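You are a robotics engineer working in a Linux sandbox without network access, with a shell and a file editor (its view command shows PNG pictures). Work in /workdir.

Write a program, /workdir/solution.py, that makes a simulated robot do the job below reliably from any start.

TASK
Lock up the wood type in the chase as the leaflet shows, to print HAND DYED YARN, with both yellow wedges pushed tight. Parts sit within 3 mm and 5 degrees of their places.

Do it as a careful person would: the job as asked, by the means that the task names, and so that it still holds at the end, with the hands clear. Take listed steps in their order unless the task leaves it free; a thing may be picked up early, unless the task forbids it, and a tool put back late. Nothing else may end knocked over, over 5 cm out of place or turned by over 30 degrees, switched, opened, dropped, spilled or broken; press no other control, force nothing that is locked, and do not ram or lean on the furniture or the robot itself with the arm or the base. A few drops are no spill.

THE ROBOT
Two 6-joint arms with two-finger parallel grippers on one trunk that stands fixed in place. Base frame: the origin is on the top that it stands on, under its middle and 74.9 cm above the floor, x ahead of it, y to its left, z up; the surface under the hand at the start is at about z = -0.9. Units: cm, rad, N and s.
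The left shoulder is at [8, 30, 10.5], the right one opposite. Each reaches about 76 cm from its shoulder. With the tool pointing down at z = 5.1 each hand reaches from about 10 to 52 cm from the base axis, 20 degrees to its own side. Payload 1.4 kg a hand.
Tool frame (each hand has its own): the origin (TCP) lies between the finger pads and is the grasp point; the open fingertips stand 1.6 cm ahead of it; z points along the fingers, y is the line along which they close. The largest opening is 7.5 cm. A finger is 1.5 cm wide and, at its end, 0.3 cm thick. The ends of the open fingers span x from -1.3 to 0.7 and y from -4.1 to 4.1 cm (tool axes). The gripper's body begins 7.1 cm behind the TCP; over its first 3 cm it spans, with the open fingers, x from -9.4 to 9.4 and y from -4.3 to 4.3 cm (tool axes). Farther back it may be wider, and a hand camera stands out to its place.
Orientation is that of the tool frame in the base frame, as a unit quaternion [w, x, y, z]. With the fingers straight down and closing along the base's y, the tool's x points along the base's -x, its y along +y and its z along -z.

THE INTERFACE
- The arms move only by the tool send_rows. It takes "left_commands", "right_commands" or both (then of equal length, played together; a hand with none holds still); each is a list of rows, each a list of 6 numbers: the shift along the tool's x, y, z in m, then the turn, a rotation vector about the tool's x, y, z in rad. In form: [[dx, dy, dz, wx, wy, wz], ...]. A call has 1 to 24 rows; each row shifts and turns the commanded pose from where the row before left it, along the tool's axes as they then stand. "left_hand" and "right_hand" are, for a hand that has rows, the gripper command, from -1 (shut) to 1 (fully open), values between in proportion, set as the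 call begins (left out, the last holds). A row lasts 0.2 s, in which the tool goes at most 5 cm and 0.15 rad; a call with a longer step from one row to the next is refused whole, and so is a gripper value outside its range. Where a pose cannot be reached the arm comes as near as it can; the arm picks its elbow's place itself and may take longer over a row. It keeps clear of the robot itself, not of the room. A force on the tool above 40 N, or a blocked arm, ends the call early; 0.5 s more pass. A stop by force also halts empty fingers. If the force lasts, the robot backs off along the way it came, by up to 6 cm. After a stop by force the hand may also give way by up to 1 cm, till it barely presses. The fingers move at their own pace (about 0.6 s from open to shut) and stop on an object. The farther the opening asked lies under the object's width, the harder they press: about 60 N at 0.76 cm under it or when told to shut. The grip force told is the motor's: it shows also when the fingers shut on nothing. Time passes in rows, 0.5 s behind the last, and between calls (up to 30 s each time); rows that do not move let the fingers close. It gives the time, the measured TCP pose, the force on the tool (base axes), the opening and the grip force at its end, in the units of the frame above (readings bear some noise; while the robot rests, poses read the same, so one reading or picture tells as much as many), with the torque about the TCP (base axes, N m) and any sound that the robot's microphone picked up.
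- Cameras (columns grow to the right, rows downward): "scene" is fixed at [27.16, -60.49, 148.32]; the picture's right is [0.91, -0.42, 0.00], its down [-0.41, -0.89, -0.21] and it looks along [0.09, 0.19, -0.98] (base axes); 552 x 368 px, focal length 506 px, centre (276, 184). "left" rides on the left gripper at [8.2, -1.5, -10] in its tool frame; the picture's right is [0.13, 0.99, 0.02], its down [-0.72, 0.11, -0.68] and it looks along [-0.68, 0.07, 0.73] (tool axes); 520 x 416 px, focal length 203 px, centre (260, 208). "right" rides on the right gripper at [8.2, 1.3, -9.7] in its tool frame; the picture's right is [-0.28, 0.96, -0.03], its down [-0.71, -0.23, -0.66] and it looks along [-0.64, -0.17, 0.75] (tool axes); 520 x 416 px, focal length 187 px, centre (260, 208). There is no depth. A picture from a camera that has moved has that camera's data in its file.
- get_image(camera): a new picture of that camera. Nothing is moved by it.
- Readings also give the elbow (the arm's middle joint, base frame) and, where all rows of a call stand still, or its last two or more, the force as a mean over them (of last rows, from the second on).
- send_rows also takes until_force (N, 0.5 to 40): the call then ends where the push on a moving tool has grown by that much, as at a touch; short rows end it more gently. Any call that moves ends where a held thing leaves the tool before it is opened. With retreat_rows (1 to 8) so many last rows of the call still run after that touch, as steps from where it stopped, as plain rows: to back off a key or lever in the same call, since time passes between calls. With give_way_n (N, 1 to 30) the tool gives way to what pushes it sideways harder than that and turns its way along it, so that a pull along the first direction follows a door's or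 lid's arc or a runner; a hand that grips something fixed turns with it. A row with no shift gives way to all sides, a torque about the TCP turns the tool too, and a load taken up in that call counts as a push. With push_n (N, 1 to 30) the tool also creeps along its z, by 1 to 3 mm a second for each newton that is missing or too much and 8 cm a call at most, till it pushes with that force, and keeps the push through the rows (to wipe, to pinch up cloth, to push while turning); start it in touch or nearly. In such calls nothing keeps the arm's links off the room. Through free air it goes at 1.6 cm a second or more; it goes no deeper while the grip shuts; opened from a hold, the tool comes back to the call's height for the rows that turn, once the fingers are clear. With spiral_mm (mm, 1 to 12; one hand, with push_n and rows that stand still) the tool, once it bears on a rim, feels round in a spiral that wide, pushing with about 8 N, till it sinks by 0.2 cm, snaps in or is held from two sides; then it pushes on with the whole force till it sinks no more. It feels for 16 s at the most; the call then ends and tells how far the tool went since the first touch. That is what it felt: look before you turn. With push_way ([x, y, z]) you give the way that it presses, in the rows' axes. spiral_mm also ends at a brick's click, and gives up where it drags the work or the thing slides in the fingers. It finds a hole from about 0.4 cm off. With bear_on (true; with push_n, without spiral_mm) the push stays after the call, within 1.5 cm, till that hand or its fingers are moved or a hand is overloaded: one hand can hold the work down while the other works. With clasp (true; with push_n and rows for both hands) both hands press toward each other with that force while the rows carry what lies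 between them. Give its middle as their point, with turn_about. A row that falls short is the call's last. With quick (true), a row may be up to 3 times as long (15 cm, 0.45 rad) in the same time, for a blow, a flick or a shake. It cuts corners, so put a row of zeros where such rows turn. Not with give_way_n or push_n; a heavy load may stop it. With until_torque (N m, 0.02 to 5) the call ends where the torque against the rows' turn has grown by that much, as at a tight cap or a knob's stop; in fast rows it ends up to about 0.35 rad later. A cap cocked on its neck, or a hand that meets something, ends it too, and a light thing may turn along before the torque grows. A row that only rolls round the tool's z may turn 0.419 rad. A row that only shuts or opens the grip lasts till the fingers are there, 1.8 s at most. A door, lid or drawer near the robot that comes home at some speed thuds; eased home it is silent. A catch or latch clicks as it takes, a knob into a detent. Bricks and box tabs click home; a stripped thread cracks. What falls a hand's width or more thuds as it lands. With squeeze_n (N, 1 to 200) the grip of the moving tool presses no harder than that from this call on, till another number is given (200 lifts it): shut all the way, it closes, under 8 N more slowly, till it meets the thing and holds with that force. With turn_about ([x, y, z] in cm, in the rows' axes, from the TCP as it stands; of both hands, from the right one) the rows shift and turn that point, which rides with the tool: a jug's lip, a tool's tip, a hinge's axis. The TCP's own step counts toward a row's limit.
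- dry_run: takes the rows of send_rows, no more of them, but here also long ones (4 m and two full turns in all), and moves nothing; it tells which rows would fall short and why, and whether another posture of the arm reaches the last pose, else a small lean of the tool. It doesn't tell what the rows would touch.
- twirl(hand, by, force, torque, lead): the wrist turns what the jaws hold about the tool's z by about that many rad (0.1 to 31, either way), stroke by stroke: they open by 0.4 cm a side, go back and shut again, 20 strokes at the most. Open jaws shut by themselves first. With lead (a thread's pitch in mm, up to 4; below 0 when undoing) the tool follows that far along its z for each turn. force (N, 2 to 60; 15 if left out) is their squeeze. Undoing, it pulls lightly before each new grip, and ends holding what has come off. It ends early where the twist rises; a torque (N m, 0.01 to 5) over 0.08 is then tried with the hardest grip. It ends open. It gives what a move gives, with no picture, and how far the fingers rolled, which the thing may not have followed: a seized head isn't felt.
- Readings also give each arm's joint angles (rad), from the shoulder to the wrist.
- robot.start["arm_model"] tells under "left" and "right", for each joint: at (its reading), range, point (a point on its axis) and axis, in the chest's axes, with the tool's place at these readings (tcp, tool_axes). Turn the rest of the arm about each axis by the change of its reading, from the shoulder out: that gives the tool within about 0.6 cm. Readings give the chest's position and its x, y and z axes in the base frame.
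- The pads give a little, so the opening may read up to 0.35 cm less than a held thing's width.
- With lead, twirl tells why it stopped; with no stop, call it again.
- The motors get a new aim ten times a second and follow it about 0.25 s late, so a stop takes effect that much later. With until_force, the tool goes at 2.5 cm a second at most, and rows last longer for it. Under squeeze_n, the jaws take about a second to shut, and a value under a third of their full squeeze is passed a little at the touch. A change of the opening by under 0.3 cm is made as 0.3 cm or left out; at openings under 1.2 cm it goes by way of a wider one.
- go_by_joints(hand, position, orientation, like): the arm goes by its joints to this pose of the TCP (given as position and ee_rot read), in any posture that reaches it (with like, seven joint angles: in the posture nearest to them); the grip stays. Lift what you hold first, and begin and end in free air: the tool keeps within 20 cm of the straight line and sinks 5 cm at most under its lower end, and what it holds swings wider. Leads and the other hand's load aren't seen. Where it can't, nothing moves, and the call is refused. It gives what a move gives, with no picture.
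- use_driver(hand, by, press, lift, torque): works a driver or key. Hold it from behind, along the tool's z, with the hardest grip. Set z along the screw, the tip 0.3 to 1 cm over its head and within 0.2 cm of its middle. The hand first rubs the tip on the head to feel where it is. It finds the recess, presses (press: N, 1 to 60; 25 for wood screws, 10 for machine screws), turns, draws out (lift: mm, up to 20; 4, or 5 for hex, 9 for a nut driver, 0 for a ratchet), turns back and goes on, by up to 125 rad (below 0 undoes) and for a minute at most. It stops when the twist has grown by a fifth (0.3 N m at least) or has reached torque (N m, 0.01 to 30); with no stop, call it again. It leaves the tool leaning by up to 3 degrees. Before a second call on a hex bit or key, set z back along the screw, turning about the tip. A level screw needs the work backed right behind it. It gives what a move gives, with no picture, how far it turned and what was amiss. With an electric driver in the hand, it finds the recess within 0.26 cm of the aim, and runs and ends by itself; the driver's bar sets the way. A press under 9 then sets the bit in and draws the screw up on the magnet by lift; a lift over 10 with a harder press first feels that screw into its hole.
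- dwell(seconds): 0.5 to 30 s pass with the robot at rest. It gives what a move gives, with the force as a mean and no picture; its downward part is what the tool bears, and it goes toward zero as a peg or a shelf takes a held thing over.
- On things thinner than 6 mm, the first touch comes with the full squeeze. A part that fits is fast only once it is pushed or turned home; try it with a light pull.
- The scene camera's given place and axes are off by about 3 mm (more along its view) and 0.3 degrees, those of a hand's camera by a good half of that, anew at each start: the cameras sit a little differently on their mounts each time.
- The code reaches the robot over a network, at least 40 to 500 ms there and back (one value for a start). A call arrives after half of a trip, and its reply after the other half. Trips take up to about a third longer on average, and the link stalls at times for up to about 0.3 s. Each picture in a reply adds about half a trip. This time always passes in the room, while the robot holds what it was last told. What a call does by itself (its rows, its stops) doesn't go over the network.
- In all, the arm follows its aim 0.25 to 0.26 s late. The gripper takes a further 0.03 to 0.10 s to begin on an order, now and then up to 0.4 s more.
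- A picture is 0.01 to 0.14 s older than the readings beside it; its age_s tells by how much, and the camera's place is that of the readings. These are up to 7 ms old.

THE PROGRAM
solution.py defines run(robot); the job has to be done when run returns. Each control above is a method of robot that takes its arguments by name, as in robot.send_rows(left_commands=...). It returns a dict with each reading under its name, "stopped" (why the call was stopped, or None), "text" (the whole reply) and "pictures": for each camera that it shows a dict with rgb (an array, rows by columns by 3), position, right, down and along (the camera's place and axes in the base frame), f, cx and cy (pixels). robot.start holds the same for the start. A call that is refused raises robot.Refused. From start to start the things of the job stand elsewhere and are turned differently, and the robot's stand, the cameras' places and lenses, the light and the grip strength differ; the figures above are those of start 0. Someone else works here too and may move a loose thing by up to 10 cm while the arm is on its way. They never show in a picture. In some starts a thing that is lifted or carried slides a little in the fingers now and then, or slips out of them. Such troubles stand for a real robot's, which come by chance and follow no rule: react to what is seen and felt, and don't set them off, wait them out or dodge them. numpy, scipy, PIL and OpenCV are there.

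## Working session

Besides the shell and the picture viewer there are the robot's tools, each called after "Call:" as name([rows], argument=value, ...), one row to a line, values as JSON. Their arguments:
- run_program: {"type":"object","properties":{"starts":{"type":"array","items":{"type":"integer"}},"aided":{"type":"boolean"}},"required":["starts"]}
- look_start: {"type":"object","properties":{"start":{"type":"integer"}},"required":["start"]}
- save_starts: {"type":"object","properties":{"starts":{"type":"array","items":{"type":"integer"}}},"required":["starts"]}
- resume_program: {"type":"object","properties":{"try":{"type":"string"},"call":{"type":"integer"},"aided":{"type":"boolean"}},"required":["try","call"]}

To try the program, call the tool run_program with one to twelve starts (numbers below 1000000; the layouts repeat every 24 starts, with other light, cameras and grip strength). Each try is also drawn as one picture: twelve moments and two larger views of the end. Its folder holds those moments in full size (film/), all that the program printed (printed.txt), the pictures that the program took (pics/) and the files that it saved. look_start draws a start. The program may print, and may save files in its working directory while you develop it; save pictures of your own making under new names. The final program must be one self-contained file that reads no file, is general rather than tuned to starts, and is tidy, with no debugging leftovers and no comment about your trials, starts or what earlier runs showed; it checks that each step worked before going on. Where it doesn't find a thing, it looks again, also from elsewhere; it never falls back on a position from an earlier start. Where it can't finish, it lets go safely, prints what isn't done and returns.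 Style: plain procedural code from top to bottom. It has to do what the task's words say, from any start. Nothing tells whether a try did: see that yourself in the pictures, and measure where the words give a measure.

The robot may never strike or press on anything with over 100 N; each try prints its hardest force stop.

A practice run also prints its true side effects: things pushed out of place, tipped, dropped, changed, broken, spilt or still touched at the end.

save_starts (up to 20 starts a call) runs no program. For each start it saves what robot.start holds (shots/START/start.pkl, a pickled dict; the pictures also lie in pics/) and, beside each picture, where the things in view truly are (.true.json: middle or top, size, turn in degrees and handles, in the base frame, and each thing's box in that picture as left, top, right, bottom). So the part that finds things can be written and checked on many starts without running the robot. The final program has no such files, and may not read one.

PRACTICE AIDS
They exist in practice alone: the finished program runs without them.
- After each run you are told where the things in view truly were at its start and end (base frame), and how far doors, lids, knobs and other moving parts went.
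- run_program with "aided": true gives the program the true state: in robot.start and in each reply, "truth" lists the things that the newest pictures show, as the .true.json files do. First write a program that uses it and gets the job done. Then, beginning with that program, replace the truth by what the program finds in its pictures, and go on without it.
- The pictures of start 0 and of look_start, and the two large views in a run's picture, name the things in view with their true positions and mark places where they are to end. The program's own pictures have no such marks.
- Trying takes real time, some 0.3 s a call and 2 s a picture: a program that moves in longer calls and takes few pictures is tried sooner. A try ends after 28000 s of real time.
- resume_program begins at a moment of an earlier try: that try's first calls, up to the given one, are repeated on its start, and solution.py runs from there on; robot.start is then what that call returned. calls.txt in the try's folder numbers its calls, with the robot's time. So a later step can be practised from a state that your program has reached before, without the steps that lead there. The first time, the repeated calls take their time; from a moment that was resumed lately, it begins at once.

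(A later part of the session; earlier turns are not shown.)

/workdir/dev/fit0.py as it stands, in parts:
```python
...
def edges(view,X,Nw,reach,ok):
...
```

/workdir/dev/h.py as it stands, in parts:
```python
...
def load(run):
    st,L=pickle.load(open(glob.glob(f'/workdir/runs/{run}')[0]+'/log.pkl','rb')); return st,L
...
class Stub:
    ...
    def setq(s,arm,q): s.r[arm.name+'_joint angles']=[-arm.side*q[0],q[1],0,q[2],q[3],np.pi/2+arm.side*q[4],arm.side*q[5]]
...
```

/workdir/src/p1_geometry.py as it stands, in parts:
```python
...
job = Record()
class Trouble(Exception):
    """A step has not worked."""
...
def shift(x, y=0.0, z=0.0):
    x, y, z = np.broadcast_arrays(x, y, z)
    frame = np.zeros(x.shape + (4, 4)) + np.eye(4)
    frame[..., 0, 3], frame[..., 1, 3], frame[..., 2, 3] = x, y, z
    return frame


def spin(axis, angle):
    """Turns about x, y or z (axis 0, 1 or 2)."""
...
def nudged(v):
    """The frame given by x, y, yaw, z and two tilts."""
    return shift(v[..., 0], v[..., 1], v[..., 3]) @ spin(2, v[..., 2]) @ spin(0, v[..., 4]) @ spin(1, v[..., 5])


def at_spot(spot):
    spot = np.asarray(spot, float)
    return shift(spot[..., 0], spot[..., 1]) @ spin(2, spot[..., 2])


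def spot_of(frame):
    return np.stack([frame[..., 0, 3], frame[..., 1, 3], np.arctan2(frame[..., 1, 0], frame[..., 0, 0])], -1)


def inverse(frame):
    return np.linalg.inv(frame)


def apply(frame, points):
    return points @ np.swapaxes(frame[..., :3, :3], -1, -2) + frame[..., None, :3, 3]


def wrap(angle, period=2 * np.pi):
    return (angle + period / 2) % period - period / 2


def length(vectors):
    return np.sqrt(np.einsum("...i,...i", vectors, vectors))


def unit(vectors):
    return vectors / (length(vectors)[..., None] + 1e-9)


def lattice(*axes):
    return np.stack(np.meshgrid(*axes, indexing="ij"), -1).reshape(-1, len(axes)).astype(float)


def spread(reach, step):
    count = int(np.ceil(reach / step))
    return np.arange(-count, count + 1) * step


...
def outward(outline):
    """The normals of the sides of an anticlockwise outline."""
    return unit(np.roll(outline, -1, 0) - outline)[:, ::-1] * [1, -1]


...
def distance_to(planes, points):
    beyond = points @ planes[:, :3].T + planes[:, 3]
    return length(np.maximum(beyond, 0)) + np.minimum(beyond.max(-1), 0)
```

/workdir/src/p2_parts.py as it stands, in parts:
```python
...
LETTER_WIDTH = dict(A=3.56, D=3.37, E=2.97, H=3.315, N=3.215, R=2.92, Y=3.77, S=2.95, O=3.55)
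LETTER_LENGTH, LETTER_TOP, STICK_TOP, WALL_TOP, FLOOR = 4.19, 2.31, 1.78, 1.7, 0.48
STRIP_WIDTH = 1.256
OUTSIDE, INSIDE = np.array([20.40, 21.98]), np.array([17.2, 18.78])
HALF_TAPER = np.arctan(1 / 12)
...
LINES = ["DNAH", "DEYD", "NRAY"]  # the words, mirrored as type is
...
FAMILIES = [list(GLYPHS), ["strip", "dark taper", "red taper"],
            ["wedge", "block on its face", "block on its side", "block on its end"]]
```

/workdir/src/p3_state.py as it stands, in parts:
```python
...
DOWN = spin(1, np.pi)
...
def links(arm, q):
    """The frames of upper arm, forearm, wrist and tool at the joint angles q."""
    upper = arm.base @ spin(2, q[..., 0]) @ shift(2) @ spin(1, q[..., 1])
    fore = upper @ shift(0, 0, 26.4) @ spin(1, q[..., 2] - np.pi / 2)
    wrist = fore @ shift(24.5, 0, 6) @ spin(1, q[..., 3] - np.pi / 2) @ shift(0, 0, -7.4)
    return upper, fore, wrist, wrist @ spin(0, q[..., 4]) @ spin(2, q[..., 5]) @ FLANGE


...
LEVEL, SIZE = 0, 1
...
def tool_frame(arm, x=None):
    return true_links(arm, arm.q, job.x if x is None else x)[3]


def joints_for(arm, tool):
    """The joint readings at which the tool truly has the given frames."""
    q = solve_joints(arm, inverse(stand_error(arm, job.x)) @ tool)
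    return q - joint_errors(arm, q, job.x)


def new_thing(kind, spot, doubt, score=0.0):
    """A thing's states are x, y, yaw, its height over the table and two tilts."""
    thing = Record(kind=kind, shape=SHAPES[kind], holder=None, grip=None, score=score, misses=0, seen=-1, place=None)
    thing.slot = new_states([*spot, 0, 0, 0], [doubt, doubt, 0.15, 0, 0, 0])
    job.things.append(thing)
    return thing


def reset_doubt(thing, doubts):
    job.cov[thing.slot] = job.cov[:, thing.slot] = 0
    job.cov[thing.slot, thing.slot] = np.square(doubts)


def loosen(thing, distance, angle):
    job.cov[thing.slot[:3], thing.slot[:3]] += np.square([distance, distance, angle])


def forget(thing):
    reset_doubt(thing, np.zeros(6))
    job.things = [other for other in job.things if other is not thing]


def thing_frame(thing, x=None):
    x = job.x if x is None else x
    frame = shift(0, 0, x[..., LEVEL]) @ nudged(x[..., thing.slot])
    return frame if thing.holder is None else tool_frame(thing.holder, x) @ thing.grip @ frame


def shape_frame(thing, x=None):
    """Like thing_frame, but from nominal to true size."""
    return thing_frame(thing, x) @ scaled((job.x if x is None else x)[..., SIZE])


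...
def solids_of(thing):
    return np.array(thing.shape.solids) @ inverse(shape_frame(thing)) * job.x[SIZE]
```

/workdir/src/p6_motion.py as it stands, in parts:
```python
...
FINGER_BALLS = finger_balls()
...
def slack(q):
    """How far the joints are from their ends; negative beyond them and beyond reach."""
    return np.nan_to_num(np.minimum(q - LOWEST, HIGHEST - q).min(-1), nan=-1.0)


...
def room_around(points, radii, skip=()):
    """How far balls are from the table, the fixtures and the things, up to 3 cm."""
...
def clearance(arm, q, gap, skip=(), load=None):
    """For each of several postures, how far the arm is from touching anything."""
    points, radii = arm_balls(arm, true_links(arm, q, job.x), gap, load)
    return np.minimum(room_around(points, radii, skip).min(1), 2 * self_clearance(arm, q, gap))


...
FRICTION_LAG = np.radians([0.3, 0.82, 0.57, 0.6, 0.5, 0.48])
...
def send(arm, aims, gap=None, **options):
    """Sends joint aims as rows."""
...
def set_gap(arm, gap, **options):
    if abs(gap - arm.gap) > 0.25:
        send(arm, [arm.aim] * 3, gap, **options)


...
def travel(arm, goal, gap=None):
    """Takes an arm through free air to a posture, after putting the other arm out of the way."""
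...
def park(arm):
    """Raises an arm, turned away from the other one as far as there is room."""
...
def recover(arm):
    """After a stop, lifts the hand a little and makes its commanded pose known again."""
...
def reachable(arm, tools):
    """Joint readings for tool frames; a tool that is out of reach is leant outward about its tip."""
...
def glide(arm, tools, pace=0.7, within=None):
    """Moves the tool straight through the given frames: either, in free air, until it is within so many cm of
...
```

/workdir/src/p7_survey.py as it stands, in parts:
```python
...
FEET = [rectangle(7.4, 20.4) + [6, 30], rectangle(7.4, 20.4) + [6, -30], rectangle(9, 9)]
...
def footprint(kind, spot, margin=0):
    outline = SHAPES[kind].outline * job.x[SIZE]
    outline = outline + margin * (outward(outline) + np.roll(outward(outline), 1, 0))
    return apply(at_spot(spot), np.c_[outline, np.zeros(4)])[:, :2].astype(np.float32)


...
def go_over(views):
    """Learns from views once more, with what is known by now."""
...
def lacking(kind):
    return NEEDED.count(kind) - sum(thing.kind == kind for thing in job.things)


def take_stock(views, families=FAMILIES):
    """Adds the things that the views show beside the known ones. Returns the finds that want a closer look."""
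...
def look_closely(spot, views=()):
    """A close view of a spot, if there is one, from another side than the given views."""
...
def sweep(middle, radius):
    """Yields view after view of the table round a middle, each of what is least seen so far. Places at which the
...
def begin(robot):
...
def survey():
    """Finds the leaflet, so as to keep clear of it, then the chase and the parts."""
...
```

```bash
cd /workdir && cat > src/p8_carry.py <<'E'


# ---------------------------------------------------------------- planning how to carry a part

HOVER = 4.5


def in_chase(spot):
    """The frame on the chase's floor for a spot given in the chase, at nominal size."""
    size = job.x[SIZE]
    return thing_frame(job.chase) @ shift(0, 0, FLOOR * size) @ at_spot(np.multiply(spot, [size, size, 1]))


def grip_widths(thing, holds):
    """How wide a part is between the fingers. A hold is the tool's frame in the part's."""
    outline = thing.shape.outline * job.x[SIZE]
    across = np.interp(holds[..., 0, 3] - 0.3, outline[:2, 0], (outline[:1:-1] - outline[:2])[:, 1])
    return np.where(abs(holds[..., 0, 1]) > 0.7, np.ptp(outline[:, 0]), across)


def ways_to_hold(thing):
    """The holds for a part and how awkward each is."""
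    outline = thing.shape.outline * job.x[SIZE]
    stick = thing.kind in FAMILIES[1]
    yaw, along, tilt, lean = lattice(np.arange(0, 6, np.pi if stick else np.pi / 2),
                                     spread(4, 1) * 0.22 * outline.max() if stick else [-0.6, -0.2, 0, 0.6],
                                     np.arange(-4, 7) * 0.12, [0, 0.1, -0.1, 0.22, -0.22, 0.36, -0.36, 0.5, -0.5]).T
    spine = (outline[:2] + outline[:1:-1]) / 2
    axis = at_spot([*spine.mean(0), np.arctan2(*(spine[1] - spine[0])[::-1])])
    holds = axis @ spin(2, yaw) @ shift(along) @ spin(0, lean) @ DOWN @ spin(1, -tilt) @ shift(0, 0, -0.9)
    tips = 0.85 if thing.kind == "wedge" else 0.6
    holds[:, 2, 3] += (tips + 0.65 * np.cos(tilt) * np.cos(lean) + 0.45 * abs(np.sin(tilt))
                       + abs(np.sin(lean)) * (grip_widths(thing, holds) / 2 + 0.4))
    costs = 3 * tilt ** 2 + 8 * abs(lean) + (0.06 if stick else 0.8) * along ** 2
    deep = holds[:, 2, 3] + 1.5 * holds[:, 2, 2] + abs(np.sin(lean)) * grip_widths(thing, holds) / 2 < thing.shape.top * job.x[SIZE] - 0.2
    return holds[deep], costs[deep]


def strain(arm, thing, tools, gaps):
    """How awkward it is to bring the open fingers down round a part to each tool frame; infinite if impossible."""
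    q = joints_for(arm, tools)
    costs = np.full(len(q), np.inf)
    gaps = np.round(np.broadcast_to(gaps, len(q)) * 5) / 5
    for gap in np.unique(gaps[slack(q) > 0.03]):
        chosen = (slack(q) > 0.03) & (gaps == gap)
        above = reachable(arm, shift(0, 0, HOVER) @ tools[chosen])
        room = np.minimum(clearance(arm, q[chosen], gap, [thing]), clearance(arm, np.nan_to_num(above), gap, [thing]))
        costs[chosen] = np.where((room > 0.1) & (slack(above) > 0), np.interp(room, [0.1, 0.3, 0.55], [6, 1.5, 0]), np.inf)
    return costs + np.interp(slack(q), [0.03, 0.1, 0.25], [2, 0.5, 0])


def landing(step, thing, holds):
    """For each hold, the frames by which the part goes down near its place, with room for the fingers."""
    none = np.zeros(len(holds))
    if thing.kind == "wedge":
        wall = np.sign(wrap(step.spot[2], np.pi / 2))
        back = spin(2, none - wall * HALF_TAPER) @ shift(-6.2, -0.5 * wall) @ spin(2, wall * HALF_TAPER)
        moves = [shift(0, 0, 0.4) @ back, shift(0, 0, -0.15) @ back]
    elif "taper" in thing.kind:
        away = 1 if thing.kind == "dark taper" else -1
        corner = shift(*thing.shape.outline[0 if away > 0 else 3] * job.x[SIZE])
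        swung = corner @ spin(2, away * 0.95 / (holds[:, 0, 3] - corner[0, 3])) @ inverse(corner)
        moves = [shift(x, away * y, z) @ swung for x, y, z in
                 ((0.9, 0.6, 1.65), (0.9, -0.1, 1.65), (0.9, 0.05, 0.25), (-0.1, 0.1, 0.15), (0, 0.1, -0.15))]
    else:
        crosswise = abs(holds[:, 0, 1]) > 0.7
        moves = [shift(np.where(crosswise, 1.3, free), -np.where(crosswise, free, 1.3), z)
                 for free, z in ((0.55, 0.4), (-0.25, 0.15), (-0.15, -0.15))]
    return in_chase(step.spot) @ np.stack(moves, 1)


def ways_round(thing, holds):
    """The holds, and for a part that is the same both ways round, those with the part turned."""
    return spin(2, np.arange(0, 6, thing.shape.period))[:, None] @ holds


def placing_strain(arm, step, thing, holds):
    frames = landing(step, thing, holds)
    rest = frames[:, 2 if "taper" in thing.kind else 0]
    rest[:, 2, 3] = in_chase(step.spot)[2, 3]
    costs = strain(arm, thing, rest @ holds, grip_widths(thing, holds) + release_room(thing))
    suited = abs(holds[:, 2, 1]) < 0.17
    if thing.kind == "wedge":
        suited &= abs(holds[:, 0, 1]) > 0.7
    if thing.kind in FAMILIES[1]:
        suited &= abs(holds[:, 0, 3] - 1.4 * ("taper" in thing.kind)) < (2.6 if "taper" in thing.kind else 3.6)
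    return np.where(suited, costs, np.inf)


def release_room(thing):
    return 0.5 if "taper" in thing.kind else 0.8


def free_frames(thing):
    """Frames on the bare table, among the other things, at which a part can be put down, and their costs."""
    size = job.x[SIZE]
    corners = cv2.convexHull(np.float32(job.ground))
    spots = job.chance.uniform([*np.min(job.ground, 0), -np.pi], [*np.max(job.ground, 0), np.pi], (5000, 3))
    spots = spots[[cv2.pointPolygonTest(corners, spot[:2], True) > length(thing.shape.outline).max() - 2 for spot in spots]]
    frames = shift(0, 0, job.x[LEVEL]) @ at_spot(spots)
    rim = np.c_[thing.shape.edges[::3, :2] * size, np.full(len(thing.shape.edges[::3]), 1.6)]
    frames = frames[room_around(apply(frames, rim), 0, [thing]).min(1) > 1.55]
    aside = abs(spot_of(inverse(shape_frame(job.chase)) @ frames)[:, :2]) - OUTSIDE / 2
    frames = frames[aside.max(1) > 0][:350]
    return frames, 0.03 * (length(frames[:, :2, 3] - thing_frame(thing)[:2, 3]) + length(frames[:, :2, 3] - job.x[job.chase.slot[:2]]))


def best_of_each_way(holds, costs):
    """The cheapest hold for each way that the hand can face."""
    facing = np.round(np.arctan2(holds[:, 1, 1], holds[:, 0, 1]) / (np.pi / 2)) % 4
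    best = [np.where(facing == way, costs, np.inf).argmin() for way in np.unique(facing[np.isfinite(costs)])]
    return [(holds[i], costs[i]) for i in best]


def onward_costs(step, thing, frames):
    """What it would cost to get a part into its place from each of the frames."""
    holds, awkward = ways_to_hold(thing)
    holds, awkward = holds[awkward < 1.2], awkward[awkward < 1.2]
    onward = 12 + 0.3 * length(frames[:, :2, 3] - job.x[job.chase.slot[:2]])
    for arm in job.arms:
        for hold, cost in best_of_each_way(holds, awkward + placing_strain(arm, step, thing, holds)):
            for turned in ways_round(thing, hold)[:, 0]:
                onward = np.minimum(onward, cost + strain(arm, thing, frames @ turned, grip_widths(thing, hold) + 1.5))
    return onward


def plan_pick(step, thing):
    """The cost, arm and hold for taking a part to its place, or first to where it is easier to take."""
    holds, awkward = ways_to_hold(thing)
    picks, plans = [], []
    for arm in job.arms:
        costs = awkward + strain(arm, thing, thing_frame(thing) @ holds, grip_widths(thing, holds) + 1.5)
        for failed in job.failed:
            costs += 4 * np.exp(-abs((thing_frame(thing) @ holds - failed) * [1, 1, 1, 0.3]).sum((1, 2)) / 2)
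        picks += [(arm, hold, cost) for hold, cost in best_of_each_way(holds, costs)]
        fair = np.flatnonzero(costs < 8)
        for turned in ways_round(thing, holds[fair]) if len(fair) else []:
            total = costs[fair] + 0.7 * awkward[fair] + placing_strain(arm, step, thing, turned) + 0.3 * (not arm.at_work)
            plans.append((total.min(), arm, holds[fair[total.argmin()]]))
    if all(cost > 4.5 for cost, _, _ in plans):
        frames, costs = free_frames(thing)
        costs = costs + onward_costs(step, thing, frames)
        for arm, hold, cost in picks:
            total = cost + 2 + costs + strain(arm, thing, frames @ hold, grip_widths(thing, hold) + 1.5)
            plans.append((total.min(initial=np.inf), arm, hold))
    return min(plans, key=lambda plan: plan[0], default=(np.inf, None, None))


# ---------------------------------------------------------------- taking up and setting down

def hold_of(thing):
    return inverse(thing_frame(thing)) @ tool_frame(thing.holder)


def rise(arm, height):
    glide(arm, shift(0, 0, height) @ tool_frame(arm), 1.0, within=np.inf)


def seen_from_here(arm, thing):
    look(arm)
    return thing.seen == job.looks


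def descend(arm, tool, within):
    """Goes down to a tool frame through what should be free air."""
    left = glide(arm, tool, within=within)
    note("descend", left)
    if left[2] < -0.45:
        job.failed.append(tool)
        raise Trouble("something is in the way down")


def take_up(arm, thing, hold):
    width, planned = grip_widths(thing, hold), thing_frame(thing) @ hold
    travel(arm, reachable(arm, shift(0, 0, HOVER) @ planned), width + 1.5)
    for height in (2.2, 0):
        if not seen_from_here(arm, thing) and height:
            job.failed.append(planned)
            thing.misses = 9
            raise Trouble(f"the {thing.kind} is not where it was")
        tool = thing_frame(thing) @ hold
        if length((tool - planned)[:3, 3]) > 1.2 or length((tool - planned)[:3, 1]) > 0.2:
            raise Trouble(f"the {thing.kind} has moved")
        descend(arm, shift(0, 0, height) @ tool, 0.2)
    send(arm, [arm.aim] * 5, 0, squeeze_n=35)
    note("grip", thing.kind, float(width), arm.gap)
    if not -0.55 < arm.gap - width < 0.35 + 2 * abs(hold[2, 1]):
        job.failed.append(planned)
        set_gap(arm, max(arm.gap, width) + 1)
        loosen(thing, 0.7, 0.2)
        raise Trouble(f"the fingers have missed the {thing.kind}")
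    reached = inverse(thing_frame(thing)) @ tool_frame(arm)
    closing = unit(hold[:3, 1] * [1, 1, 0])
    settled = hold @ spin(1, np.arcsin(hold[:3, 0] @ reached[:3, 2]))
    settled[:3, 3] = reached[:3, 3] - closing * (closing @ (reached - hold)[:3, 3])
    arm.held, thing.holder, thing.grip = thing, arm, inverse(settled)
    job.x[thing.slot] = 0
    free = 0.6 if thing.kind in FAMILIES[1] else 0.25
    reset_doubt(thing, [*(0.08 + free * abs(closing[1::-1])), 0.06, 0.12, *[0.03 + abs(hold[2, 1]) / 2] * 2])
    rise(arm, HOVER)


def let_go(thing):
    """Counts a held part as lying under the hand."""
    frame = thing_frame(thing)
    inside = (abs(spot_of(inverse(shape_frame(job.chase)) @ frame)[:2]) < INSIDE / 2).all()
    job.x[thing.slot] = [*spot_of(frame), FLOOR * job.x[SIZE] * inside, 0, 0]
    reset_doubt(thing, [0.3, 0.3, 0.3 / length(thing.shape.outline).max(), 0, 0, 0])
    thing.holder.held = thing.holder = None


def set_down(thing, way_down, room):
    """Sets a held part down. way_down gives the part's frames for a hold; room is how far the fingers open."""
    arm = thing.holder

    def tools(height=None):
        frames = way_down(hold_of(thing))
        if height is not None:
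            frames[:, 2, 3] = frames[-1, 2, 3] + height
        return frames @ hold_of(thing)

    travel(arm, reachable(arm, tools(HOVER)[0]))
    for _ in range(2):
        look(arm)
        note("in hand", thing.seen == job.looks, thing.score, job.x[thing.slot])
        descend(arm, tools(2.9)[0], 0.15)
    first, *rest = tools()
    descend(arm, first, 0.2)
    for tool in rest:
        left = glide(arm, tool, 0.4)
        note("touch", left)
        if left[2] < -0.75:
            job.failed.append(tool)
            raise Trouble(f"the {thing.kind} does not go down")
    send(arm, [arm.q] * 2)
    set_gap(arm, max(arm.gap, grip_widths(thing, hold_of(thing))) + room)
    let_go(thing)
    rise(arm, HOVER)


def deliver(step, thing):
    """Sets a held part down by its place if this hold allows it, or else where a better hold can be had."""
    arm = thing.holder
    holds = ways_round(thing, hold_of(thing))[:, 0]
    costs = placing_strain(arm, step, thing, holds)
    note("deliver", costs)
    if costs.min() < 4.5 and step.landings % 3 < 2:
        step.landings += 1
        turn = spin(2, np.pi * costs.argmin())
        set_down(thing, lambda hold: landing(step, thing, turn @ hold[None])[0] @ turn, release_room(thing))
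        return
    step.landings = 0
    frames, costs = free_frames(thing)
    costs = costs + onward_costs(step, thing, frames) + strain(arm, thing, frames @ holds[0], arm.gap + 1.5)
    if not np.isfinite(costs).any():
        raise Trouble(f"there is nowhere to put the {thing.kind} down")
    note("relay", spot_of(frames[costs.argmin()]), costs.min())
    set_down(thing, lambda hold: shift(0, 0, [0.5, -0.15]) @ frames[costs.argmin()], 1.5)
E
cat > src/p9_forme.py <<'E'


# ---------------------------------------------------------------- pushing parts home

def off_place(step):
    """How far a step's part is from its place, along the chase's axes: x, y and yaw."""
    off = spot_of(inverse(in_chase([*step.spot[:2], 0])) @ thing_frame(step.thing))
    return np.r_[off[:2], wrap(off[2] - step.spot[2], step.thing.shape.period)]


def plan_push(thing, way, distance, run_up):
    """The arm and the frame of its shut fingers as they touch a part, to push it one way over the table."""
    frame = thing_frame(thing)
    corners = footprint(thing.kind, spot_of(frame))
    side = (outward(corners) @ way).argmin()
    inward, ends = -outward(corners)[side], corners[[side, (side + 1) % 4]]
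    half = length(ends[1] - ends[0]) / 2
    face = shift(*ends.mean(0), frame[2, 3]) @ spin(2, np.arctan2(inward[1], inward[0]))
    yaw, lean, tilt, aside = lattice(np.arange(8) * np.pi / 4, [-0.3, -0.15, 0, 0.15, 0.3, 0.45, 0.6], spread(0.5, 0.17),
                                     spread(2, 1) * max(0.25, 0.22 * half)).T
    tools = spin(1, -lean) @ spin(0, tilt) @ spin(2, yaw) @ DOWN @ shift(0, 0, -1.5)
    balls = np.vstack([FINGER_BALLS, FINGER_BALLS * [1, -1, 1, 1]])
    points = apply(tools, balls[:, :3])
    lift = 0.55 - (points[..., 2] - balls[:, 3]).min(1)
    heights, fronts = points[..., 2] + lift[:, None], points[..., 0] + balls[:, 3]
    lead, tip_lead = (np.where(heights < top, fronts, -9).max(1) for top in (thing.shape.top * job.x[SIZE], 1.2))
    tools = face @ shift(-lead, aside, lift) @ tools
    awkward = (3 * (lead - tip_lead) + 2 * lean ** 2 + 3 * tilt ** 2 + 1.2 * abs(np.sin(2 * yaw))
               + 2 * (aside / max(half, 1)) ** 2)
    for failed in job.failed:
        awkward += 2 * np.exp(-abs(tools - failed).sum((1, 2)) / 2)
    plans = []
    for arm in job.arms:
        costs = awkward + strain(arm, None, shift(*(-run_up * way)) @ tools, 0) + 2 * (not arm.at_work)
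        fair = np.argsort(costs)[:150]
        costs = costs[fair] + 0.5 * strain(arm, thing, shift(*(distance * way)) @ tools[fair], 0)
        plans.append((costs.min(), arm, tools[fair[costs.argmin()]]))
        note("push plan", arm.name, costs.min(), np.c_[yaw, lean, tilt, aside][fair[costs.argmin()]]) if np.isfinite(costs.min()) else 0
    cost, arm, tool = min(plans, key=lambda plan: plan[0])
    if not np.isfinite(cost):
        raise Trouble(f"the fingers find no room beside the {thing.kind}")
    return arm, tool


def get_behind(thing, way, distance):
    """Brings shut fingers down behind a part. Returns the arm and its tool's frame where it will touch."""
    run_up = 0.4 if "taper" in thing.kind else 0.55
    arm, tool = plan_push(thing, way, distance, run_up)
    beside = inverse(thing_frame(thing)) @ tool
    travel(arm, reachable(arm, shift(*(-run_up * way), 2.8) @ tool), 0)
    look(arm)
    tool = thing_frame(thing) @ beside
    descend(arm, shift(*(-run_up * way), 2.2) @ tool, 0.15)
    glide(arm, shift(*(-run_up * way)) @ tool, within=0.25)
    return arm, tool


def back_off(arm, way):
    tool = shift(*(-0.4 * way)) @ tool_frame(arm)
    glide(arm, shift(0, 0, [0, HOVER]) @ tool, within=np.inf)


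def push_home(step, axis):
    """Pushes a part to the left wall (axis 0) or to the head (axis 1), and a little the other way too."""
    homeward = (thing_frame(job.chase)[:2, :2] * [-1, 1]).T
    way, distance = homeward[axis], max((off_place(step)[:2] * [1, -1])[axis], 0)
    arm, tool = get_behind(step.thing, way, distance)
    left = glide(arm, [tool, shift(*((distance + 0.7) * way + 0.35 * homeward[1 - axis])) @ tool], 0.35)
    note("pushed", axis, distance, left)
    back_off(arm, way)
    off = off_place(step) * [axis, 1 - axis, 0.2]
    job.x[step.thing.slot[:3]] += np.r_[thing_frame(job.chase)[:2, :2] @ (off - off_place(step))[:2], (off - off_place(step))[2]]
    loosen(step.thing, 0.2 + 0.2 * distance, 0.2 / length(step.thing.shape.outline).max())
    check_on(arm, step.thing)


STIFFNESS = np.array([80, 80, 80, 30, 10, 10]) * 100.0  # of the joints, N cm / rad


def press(arm, line, way, force):
    """Presses one way with a force, keeping to the line through a tool frame. Returns how far along the tips are."""
    tip = np.array([[0, 0, 1.3]])
    along = (apply(tool_frame(arm), tip) - apply(line, tip))[0, :2] @ way
    q = reachable(arm, shift(*(along * way)) @ line)
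    tips = apply(links(arm, np.vstack([q, q + 1e-4 * np.eye(6)]))[3], tip)[:, 0, :2] @ way
    levers = (tips[1:] - tips[0]) / 1e-4
    aim = q + arm.bias + force * levers / STIFFNESS + FRICTION_LAG * np.tanh(levers / 10) / 2
    send(arm, [*np.linspace(arm.aim, aim, 4)[1:], aim, aim])
    return (apply(tool_frame(arm), tip) - apply(line, tip))[0, :2] @ way


def drive_wedge(step, force):
    """Pushes a wedge along its wall until it goes no farther under a force."""
    place = in_chase(step.spot)
    way = place[:2, 0]
    distance = max((place - thing_frame(step.thing))[:2, 3] @ way, 0)
    arm, tool = get_behind(step.thing, way, distance)
    home = shift(*((place - thing_frame(step.thing)) @ [-2.15, 0, 0, 1])[:2]) @ tool
    glide(arm, [tool, shift(*(0.5 * way)) @ home], 0.4)
    for pressure in [*np.arange(3, force, 2), force, force]:
        along = press(arm, home, way, pressure)
        note("press", pressure, along, (inverse(home) @ tool_frame(arm))[:3, 3], LOG[-1]["r"].get(arm.name + "_mean force"))
    send(arm, np.linspace(arm.aim, arm.q, 5)[1:])
    back_off(arm, way)
    job.x[step.thing.slot[:3]] = spot_of(shift(*(along * way)) @ place)
    loosen(step.thing, 0.3, 0.05)
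    check_on(arm, step.thing)


# ---------------------------------------------------------------- the job

def check_on(arm, thing):
    """Looks at a thing, from elsewhere if need be. One that does not show is forgotten."""
    views = [look(arm)]
    while thing.seen != job.looks and len(views) < 3 and views[-1]:
        views.append(look_closely(job.x[thing.slot[:3]], views))
    if thing.seen != job.looks:
        job.last_seen[thing.kind] = job.x[thing.slot[:2]]
        forget(thing)
        raise Trouble(f"the {thing.kind} is gone")


def search_for(kind):
    """Looks for a part of a kind, first round where one was last seen and then all round the chase."""
    family = next(kinds for kinds in FAMILIES if kind in kinds)
    middle = job.x[job.chase.slot[:2]]
    for middle, radius, count in ((job.last_seen.get(kind, middle), 15, 5), (middle, 55, 24)):
        views = list(islice(sweep(middle, radius), count))
        take_stock(views, [family])
        go_over(views[-5:])
        if lacking(kind) <= 0:
            return


def leaflet_steps():
    """The parts in the leaflet's order, with their spots in the chase, whose head is at +y."""
    steps = []
    (left, foot), (right, head) = -INSIDE / 2, INSIDE / 2
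    y = head
    for line in LINES:
        if line != LINES[0]:
            steps.append(("strip", [left + 6.705, y - STRIP_WIDTH / 2, 0]))
            y -= STRIP_WIDTH
        x = left
        for letter in line:
            steps.append((letter, [x + LETTER_WIDTH[letter] / 2, y - LETTER_LENGTH / 2, 0]))
            x += LETTER_WIDTH[letter]
        y -= LETTER_LENGTH
    steps += [("dark taper", [x + 1.553, head - 7.475, -np.pi / 2]), ("red taper", [left + 6.68, y - 1.475, 0]),
              ("wedge", [right - 0.86, head - 7.475, np.pi / 2 - HALF_TAPER]),
              ("wedge", [left + 6.68, foot + 0.86, np.pi + HALF_TAPER])]
    return [Record(kind=kind, spot=np.array(spot), thing=None, landings=0, pushes=[0, 0]) for kind, spot in steps]


def fetch(step):
    """Takes up the handiest part for a step."""
    others = [other.thing for other in job.steps if other is not step]
    for _ in range(2):
        loose = [thing for thing in job.things if thing.kind == step.kind and not any(thing is other for other in others)]
        if loose:
            break
        search_for(step.kind)
    else:
        raise Trouble(f"no {step.kind} is to be seen")
    cost, arm, hold, thing = min(((*plan_pick(step, thing), thing) for thing in loose), key=lambda plan: plan[0])
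    if not np.isfinite(cost):
        raise Trouble(f"the {step.kind} cannot be taken")
    note("fetch", step.kind, job.x[thing.slot[:3]], arm.name, cost, "at", hold[:3, 3], "z", hold[:3, 2], "y", hold[:3, 1])
    step.thing, step.pushes = thing, [0, 0]
    take_up(arm, thing, hold)


def advance(step):
    """Does the next thing that a step needs. True when it needs nothing more."""
    thing = step.thing
    if thing and thing.holder:
        arm = thing.holder
        deliver(step, thing)
        check_on(arm, thing)
        return False
    off = off_place(step) if any(thing is other for other in job.things) else np.full(3, np.inf)
    note("off", step.kind, off * [1, 1, 57.3])
    if abs(off[2]) > 0.4 or length(off[:2]) > (7.5 if step.kind == "wedge" else 2.6) or not job.x[thing.slot[3]]:
        fetch(step)
    elif step.kind == "wedge":
        if step.pushes[0]:
            return True
        drive_wedge(step, 3)
        step.pushes[0] += 1
    else:
        gaps = off[:2] * [1, -1] + abs(off[2]) - np.interp(step.pushes, [0, 1, 3], [0.15, 0.22, 0.35])
        if gaps.max() < 0:
            return True
        step.pushes[gaps.argmax()] += 1
        push_home(step, gaps.argmax())
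    return False


def regroup(trouble):
    """After a trouble, gets the hands clear and checks on whatever is in doubt."""
    note("TROUBLE", trouble)
    for arm in job.arms:
        if arm.held and arm.gap < 0.4:
            thing = arm.held
            let_go(thing)
            loosen(thing, 1.5, 0.3)
            thing.misses = 9
        recover(arm)
        if tool_frame(arm)[2, 3] < job.x[LEVEL] + HOVER + 1:
            rise(arm, job.x[LEVEL] + HOVER + 2.5 - tool_frame(arm)[2, 3])
    for thing in job.things:
        if thing.misses > 2 and not any(arm.held for arm in job.arms):
            check_on(max(job.arms, key=lambda arm: arm.at_work), thing)


def carry_out(step):
    trouble = None
    for _ in range(24):
        try:
            if trouble:
                regroup(trouble)
            trouble = None
            if advance(step):
                return
        except Trouble as new_trouble:
            trouble = new_trouble
    raise Trouble(f"the {step.kind} is not in its place: {trouble}")


def lock_up():
    job.ground = np.vstack([job.x[thing.slot[:2]] for thing in job.things] + FEET)
    job.steps, job.failed, job.last_seen = leaflet_steps(), [], {}
    for step in job.steps:
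        carry_out(step)
    for step in job.steps[-2:]:
        drive_wedge(step, 8)
    for step in job.steps:
        note("end", step.kind, off_place(step) * [1, 1, 57.3])
    for arm in job.arms:
        park(arm)


def run(robot):
    begin(robot)
    survey()
    lock_up()
E
python - <<'E'
p='/workdir/src/p3_state.py'; s=open(p).read()
s=s.replace('''    frame = shift(0, 0, x[..., LEVEL]) @ nudged(x[..., thing.slot])
    return frame if thing.holder is None else tool_frame(thing.holder, x) @ thing.grip @ frame
''','''    support = tool_frame(thing.holder, x) @ thing.grip if thing.holder else shift(0, 0, x[..., LEVEL])
    return support @ nudged(x[..., thing.slot])
''').replace(", seen=-1, place=None)",", seen=-1)")
open(p,'w').write(s)
E
cat > dev/k1.py <<'E'
# the plan on a kinematic stub, from surveyed states
exec(open('dev/h.py').read())
import traceback
LOG=[dict(r={})]; V=os.environ.get('V')
def look(arm):
    job.looks+=1
    for t in job.things: t.seen=job.looks
    return Record(frame=np.eye(4))
def note(*a):
    if V: print(*[f"{v:.2f}" if isinstance(v, float) else v for v in a]) if a[0] not in('descend','touch','in hand','grip','end','press') else 0
    elif a[0]=='fetch': print(f' {a[1][:4]}{a[3][0]}{a[4]:.1f}',end='')
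    elif a[0]=='relay': print('>',end='')
    elif a[0]=='drag': print(' DRAG',end='')
    elif a[0]=='push plan' and a[2]>2 and job.arms[a[1]=='right'].at_work: print(f'(p{a[2]:.1f})',end='')
    elif a[0]=='TROUBLE':
        print(f'[{a[1]}]',end=''); job.n+=1
        if job.n>3: raise KeyError
class S(Stub):
    def gap(s,arm,g):
        if g<.1:
            for t in job.things:
                h=inverse(thing_frame(t))@tool_frame(arm)
                if t is not job.chase and distance_to(solids_of(t)[0],apply(tool_frame(arm),np.array([[0,0,1.3]])))[0]<0: return float(grip_widths(t,h))
        return g
co=carry_out
carry_out=lambda st: co(st) if sum(t.kind==st.kind for t in job.things)>sum(s.kind==st.kind and s.thing is not None for s in job.steps) else print(' no',st.kind,end='')
for n in sys.argv[1:]:
    f=glob.glob(f'/tmp/j_*start{n}.pkl')[0]; vars(job).update(vars(pickle.load(open(f,'rb')))); job.robot=S(load(f[7:-4])[0]); job.n=0; t0=time.time()
    for a in job.arms: job.robot.setq(a,a.q); a.at_work=a is job.views[-1].arm
    print(n,end=':')
    try: lock_up()
    except (KeyError,Trouble): pass
    except Exception as e: print(traceback.format_exc()[-500:] if all(s.thing for s in job.steps) or not job.steps[-3].thing else '',end='')
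    print(' calls',job.robot.calls,'rows',job.robot.rows,'%.0fs'%(time.time()-t0))
E
V=1 python dev/k1.py 29 2>&1 | cut -c1-170 | (head -30; echo ...; tail -42)
```

```text
29:off D [inf inf inf]
fetch D [ 9.35 -9.06 -2.81] right 0.48 at [ 0.   -0.    2.15] z [-0.  0. -1.] y [-0. -1.  0.]
deliver [0.47]
off D [-0.15 -1.3   0.  ]
push plan right 0.14 [4.71 0.15 0.   0.  ]
pushed 1 1.30 [-0.  0.  0.]
off D [-0.15 -0.    0.  ]
off N [inf inf inf]
fetch N [ 26.01 -37.53   0.25] right 0.49 at [-0.    0.    2.15] z [ 0.  0. -1.] y [0. 1. 0.]
deliver [0.47 1.  ]
off N [-0.15 -1.3   0.  ]
push plan left 6.74 [ 3.93  0.6  -0.51  0.69]
push plan right 0.14 [4.71 0.15 0.   0.  ]
pushed 1 1.30 [ 0. -0.  0.]
off N [-0.15 -0.    0.  ]
off A [inf inf inf]
fetch A [ 22.58 -12.24   0.43] right 0.26 at [-0.   -0.    2.15] z [ 0.  0. -1.] y [-1.  0.  0.]
deliver [0.24]
off A [1.3  0.15 0.  ]
push plan right 0.09 [ 3.14  0.   -0.17  0.  ]
pushed 0 1.30 [-0.  0.  0.]
off A [0.   0.15 0.  ]
off H [inf inf inf]
fetch H [ 65.87 -54.72   1.72] right 9.48 at [0.15 0.59 2.48] z [-0.16 -0.66 -0.73] y [ 0.98 -0.   -0.22]
deliver [inf inf]
relay [ 50.04 -33.37   1.28] 2.97
off H [ 13.55 -10.86 -59.57]
fetch H [ 50.04 -33.37   1.28] right 0.48 at [-0.    0.    2.15] z [ 0.  0. -1.] y [0. 1. 0.]
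deliver [0.47 1.58]
off H [-0.15 -1.3   0.  ]
...
off dark taper [0.86 0.2  6.02]
TROUBLE the fingers find no room beside the dark taper
off dark taper [0.86 0.2  6.02]
TROUBLE the fingers find no room beside the dark taper
off dark taper [0.86 0.2  6.02]
TROUBLE the fingers find no room beside the dark taper
off dark taper [0.86 0.2  6.02]
TROUBLE the fingers find no room beside the dark taper
off dark taper [0.86 0.2  6.02]
TROUBLE the fingers find no room beside the dark taper
off dark taper [0.86 0.2  6.02]
TROUBLE the fingers find no room beside the dark taper
off dark taper [0.86 0.2  6.02]
TROUBLE the fingers find no room beside the dark taper
off dark taper [0.86 0.2  6.02]
TROUBLE the fingers find no room beside the dark taper
off dark taper [0.86 0.2  6.02]
TROUBLE the fingers find no room beside the dark taper
off dark taper [0.86 0.2  6.02]
TROUBLE the fingers find no room beside the dark taper
off dark taper [0.86 0.2  6.02]
TROUBLE the fingers find no room beside the dark taper
off dark taper [0.86 0.2  6.02]
TROUBLE the fingers find no room beside the dark taper
off dark taper [0.86 0.2  6.02]
TROUBLE the fingers find no room beside the dark taper
off dark taper [0.86 0.2  6.02]
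TROUBLE the fingers find no room beside the dark taper
off dark taper [0.86 0.2  6.02]
TROUBLE the fingers find no room beside the dark taper
off dark taper [0.86 0.2  6.02]
TROUBLE the fingers find no room beside the dark taper
off dark taper [0.86 0.2  6.02]
TROUBLE the fingers find no room beside the dark taper
off dark taper [0.86 0.2  6.02]
TROUBLE the fingers find no room beside the dark taper
off dark taper [0.86 0.2  6.02]
TROUBLE the fingers find no room beside the dark taper
off dark taper [0.86 0.2  6.02]
TROUBLE the fingers find no room beside the dark taper
off dark taper [0.86 0.2  6.02]
 calls 342 rows 3570 20s
```

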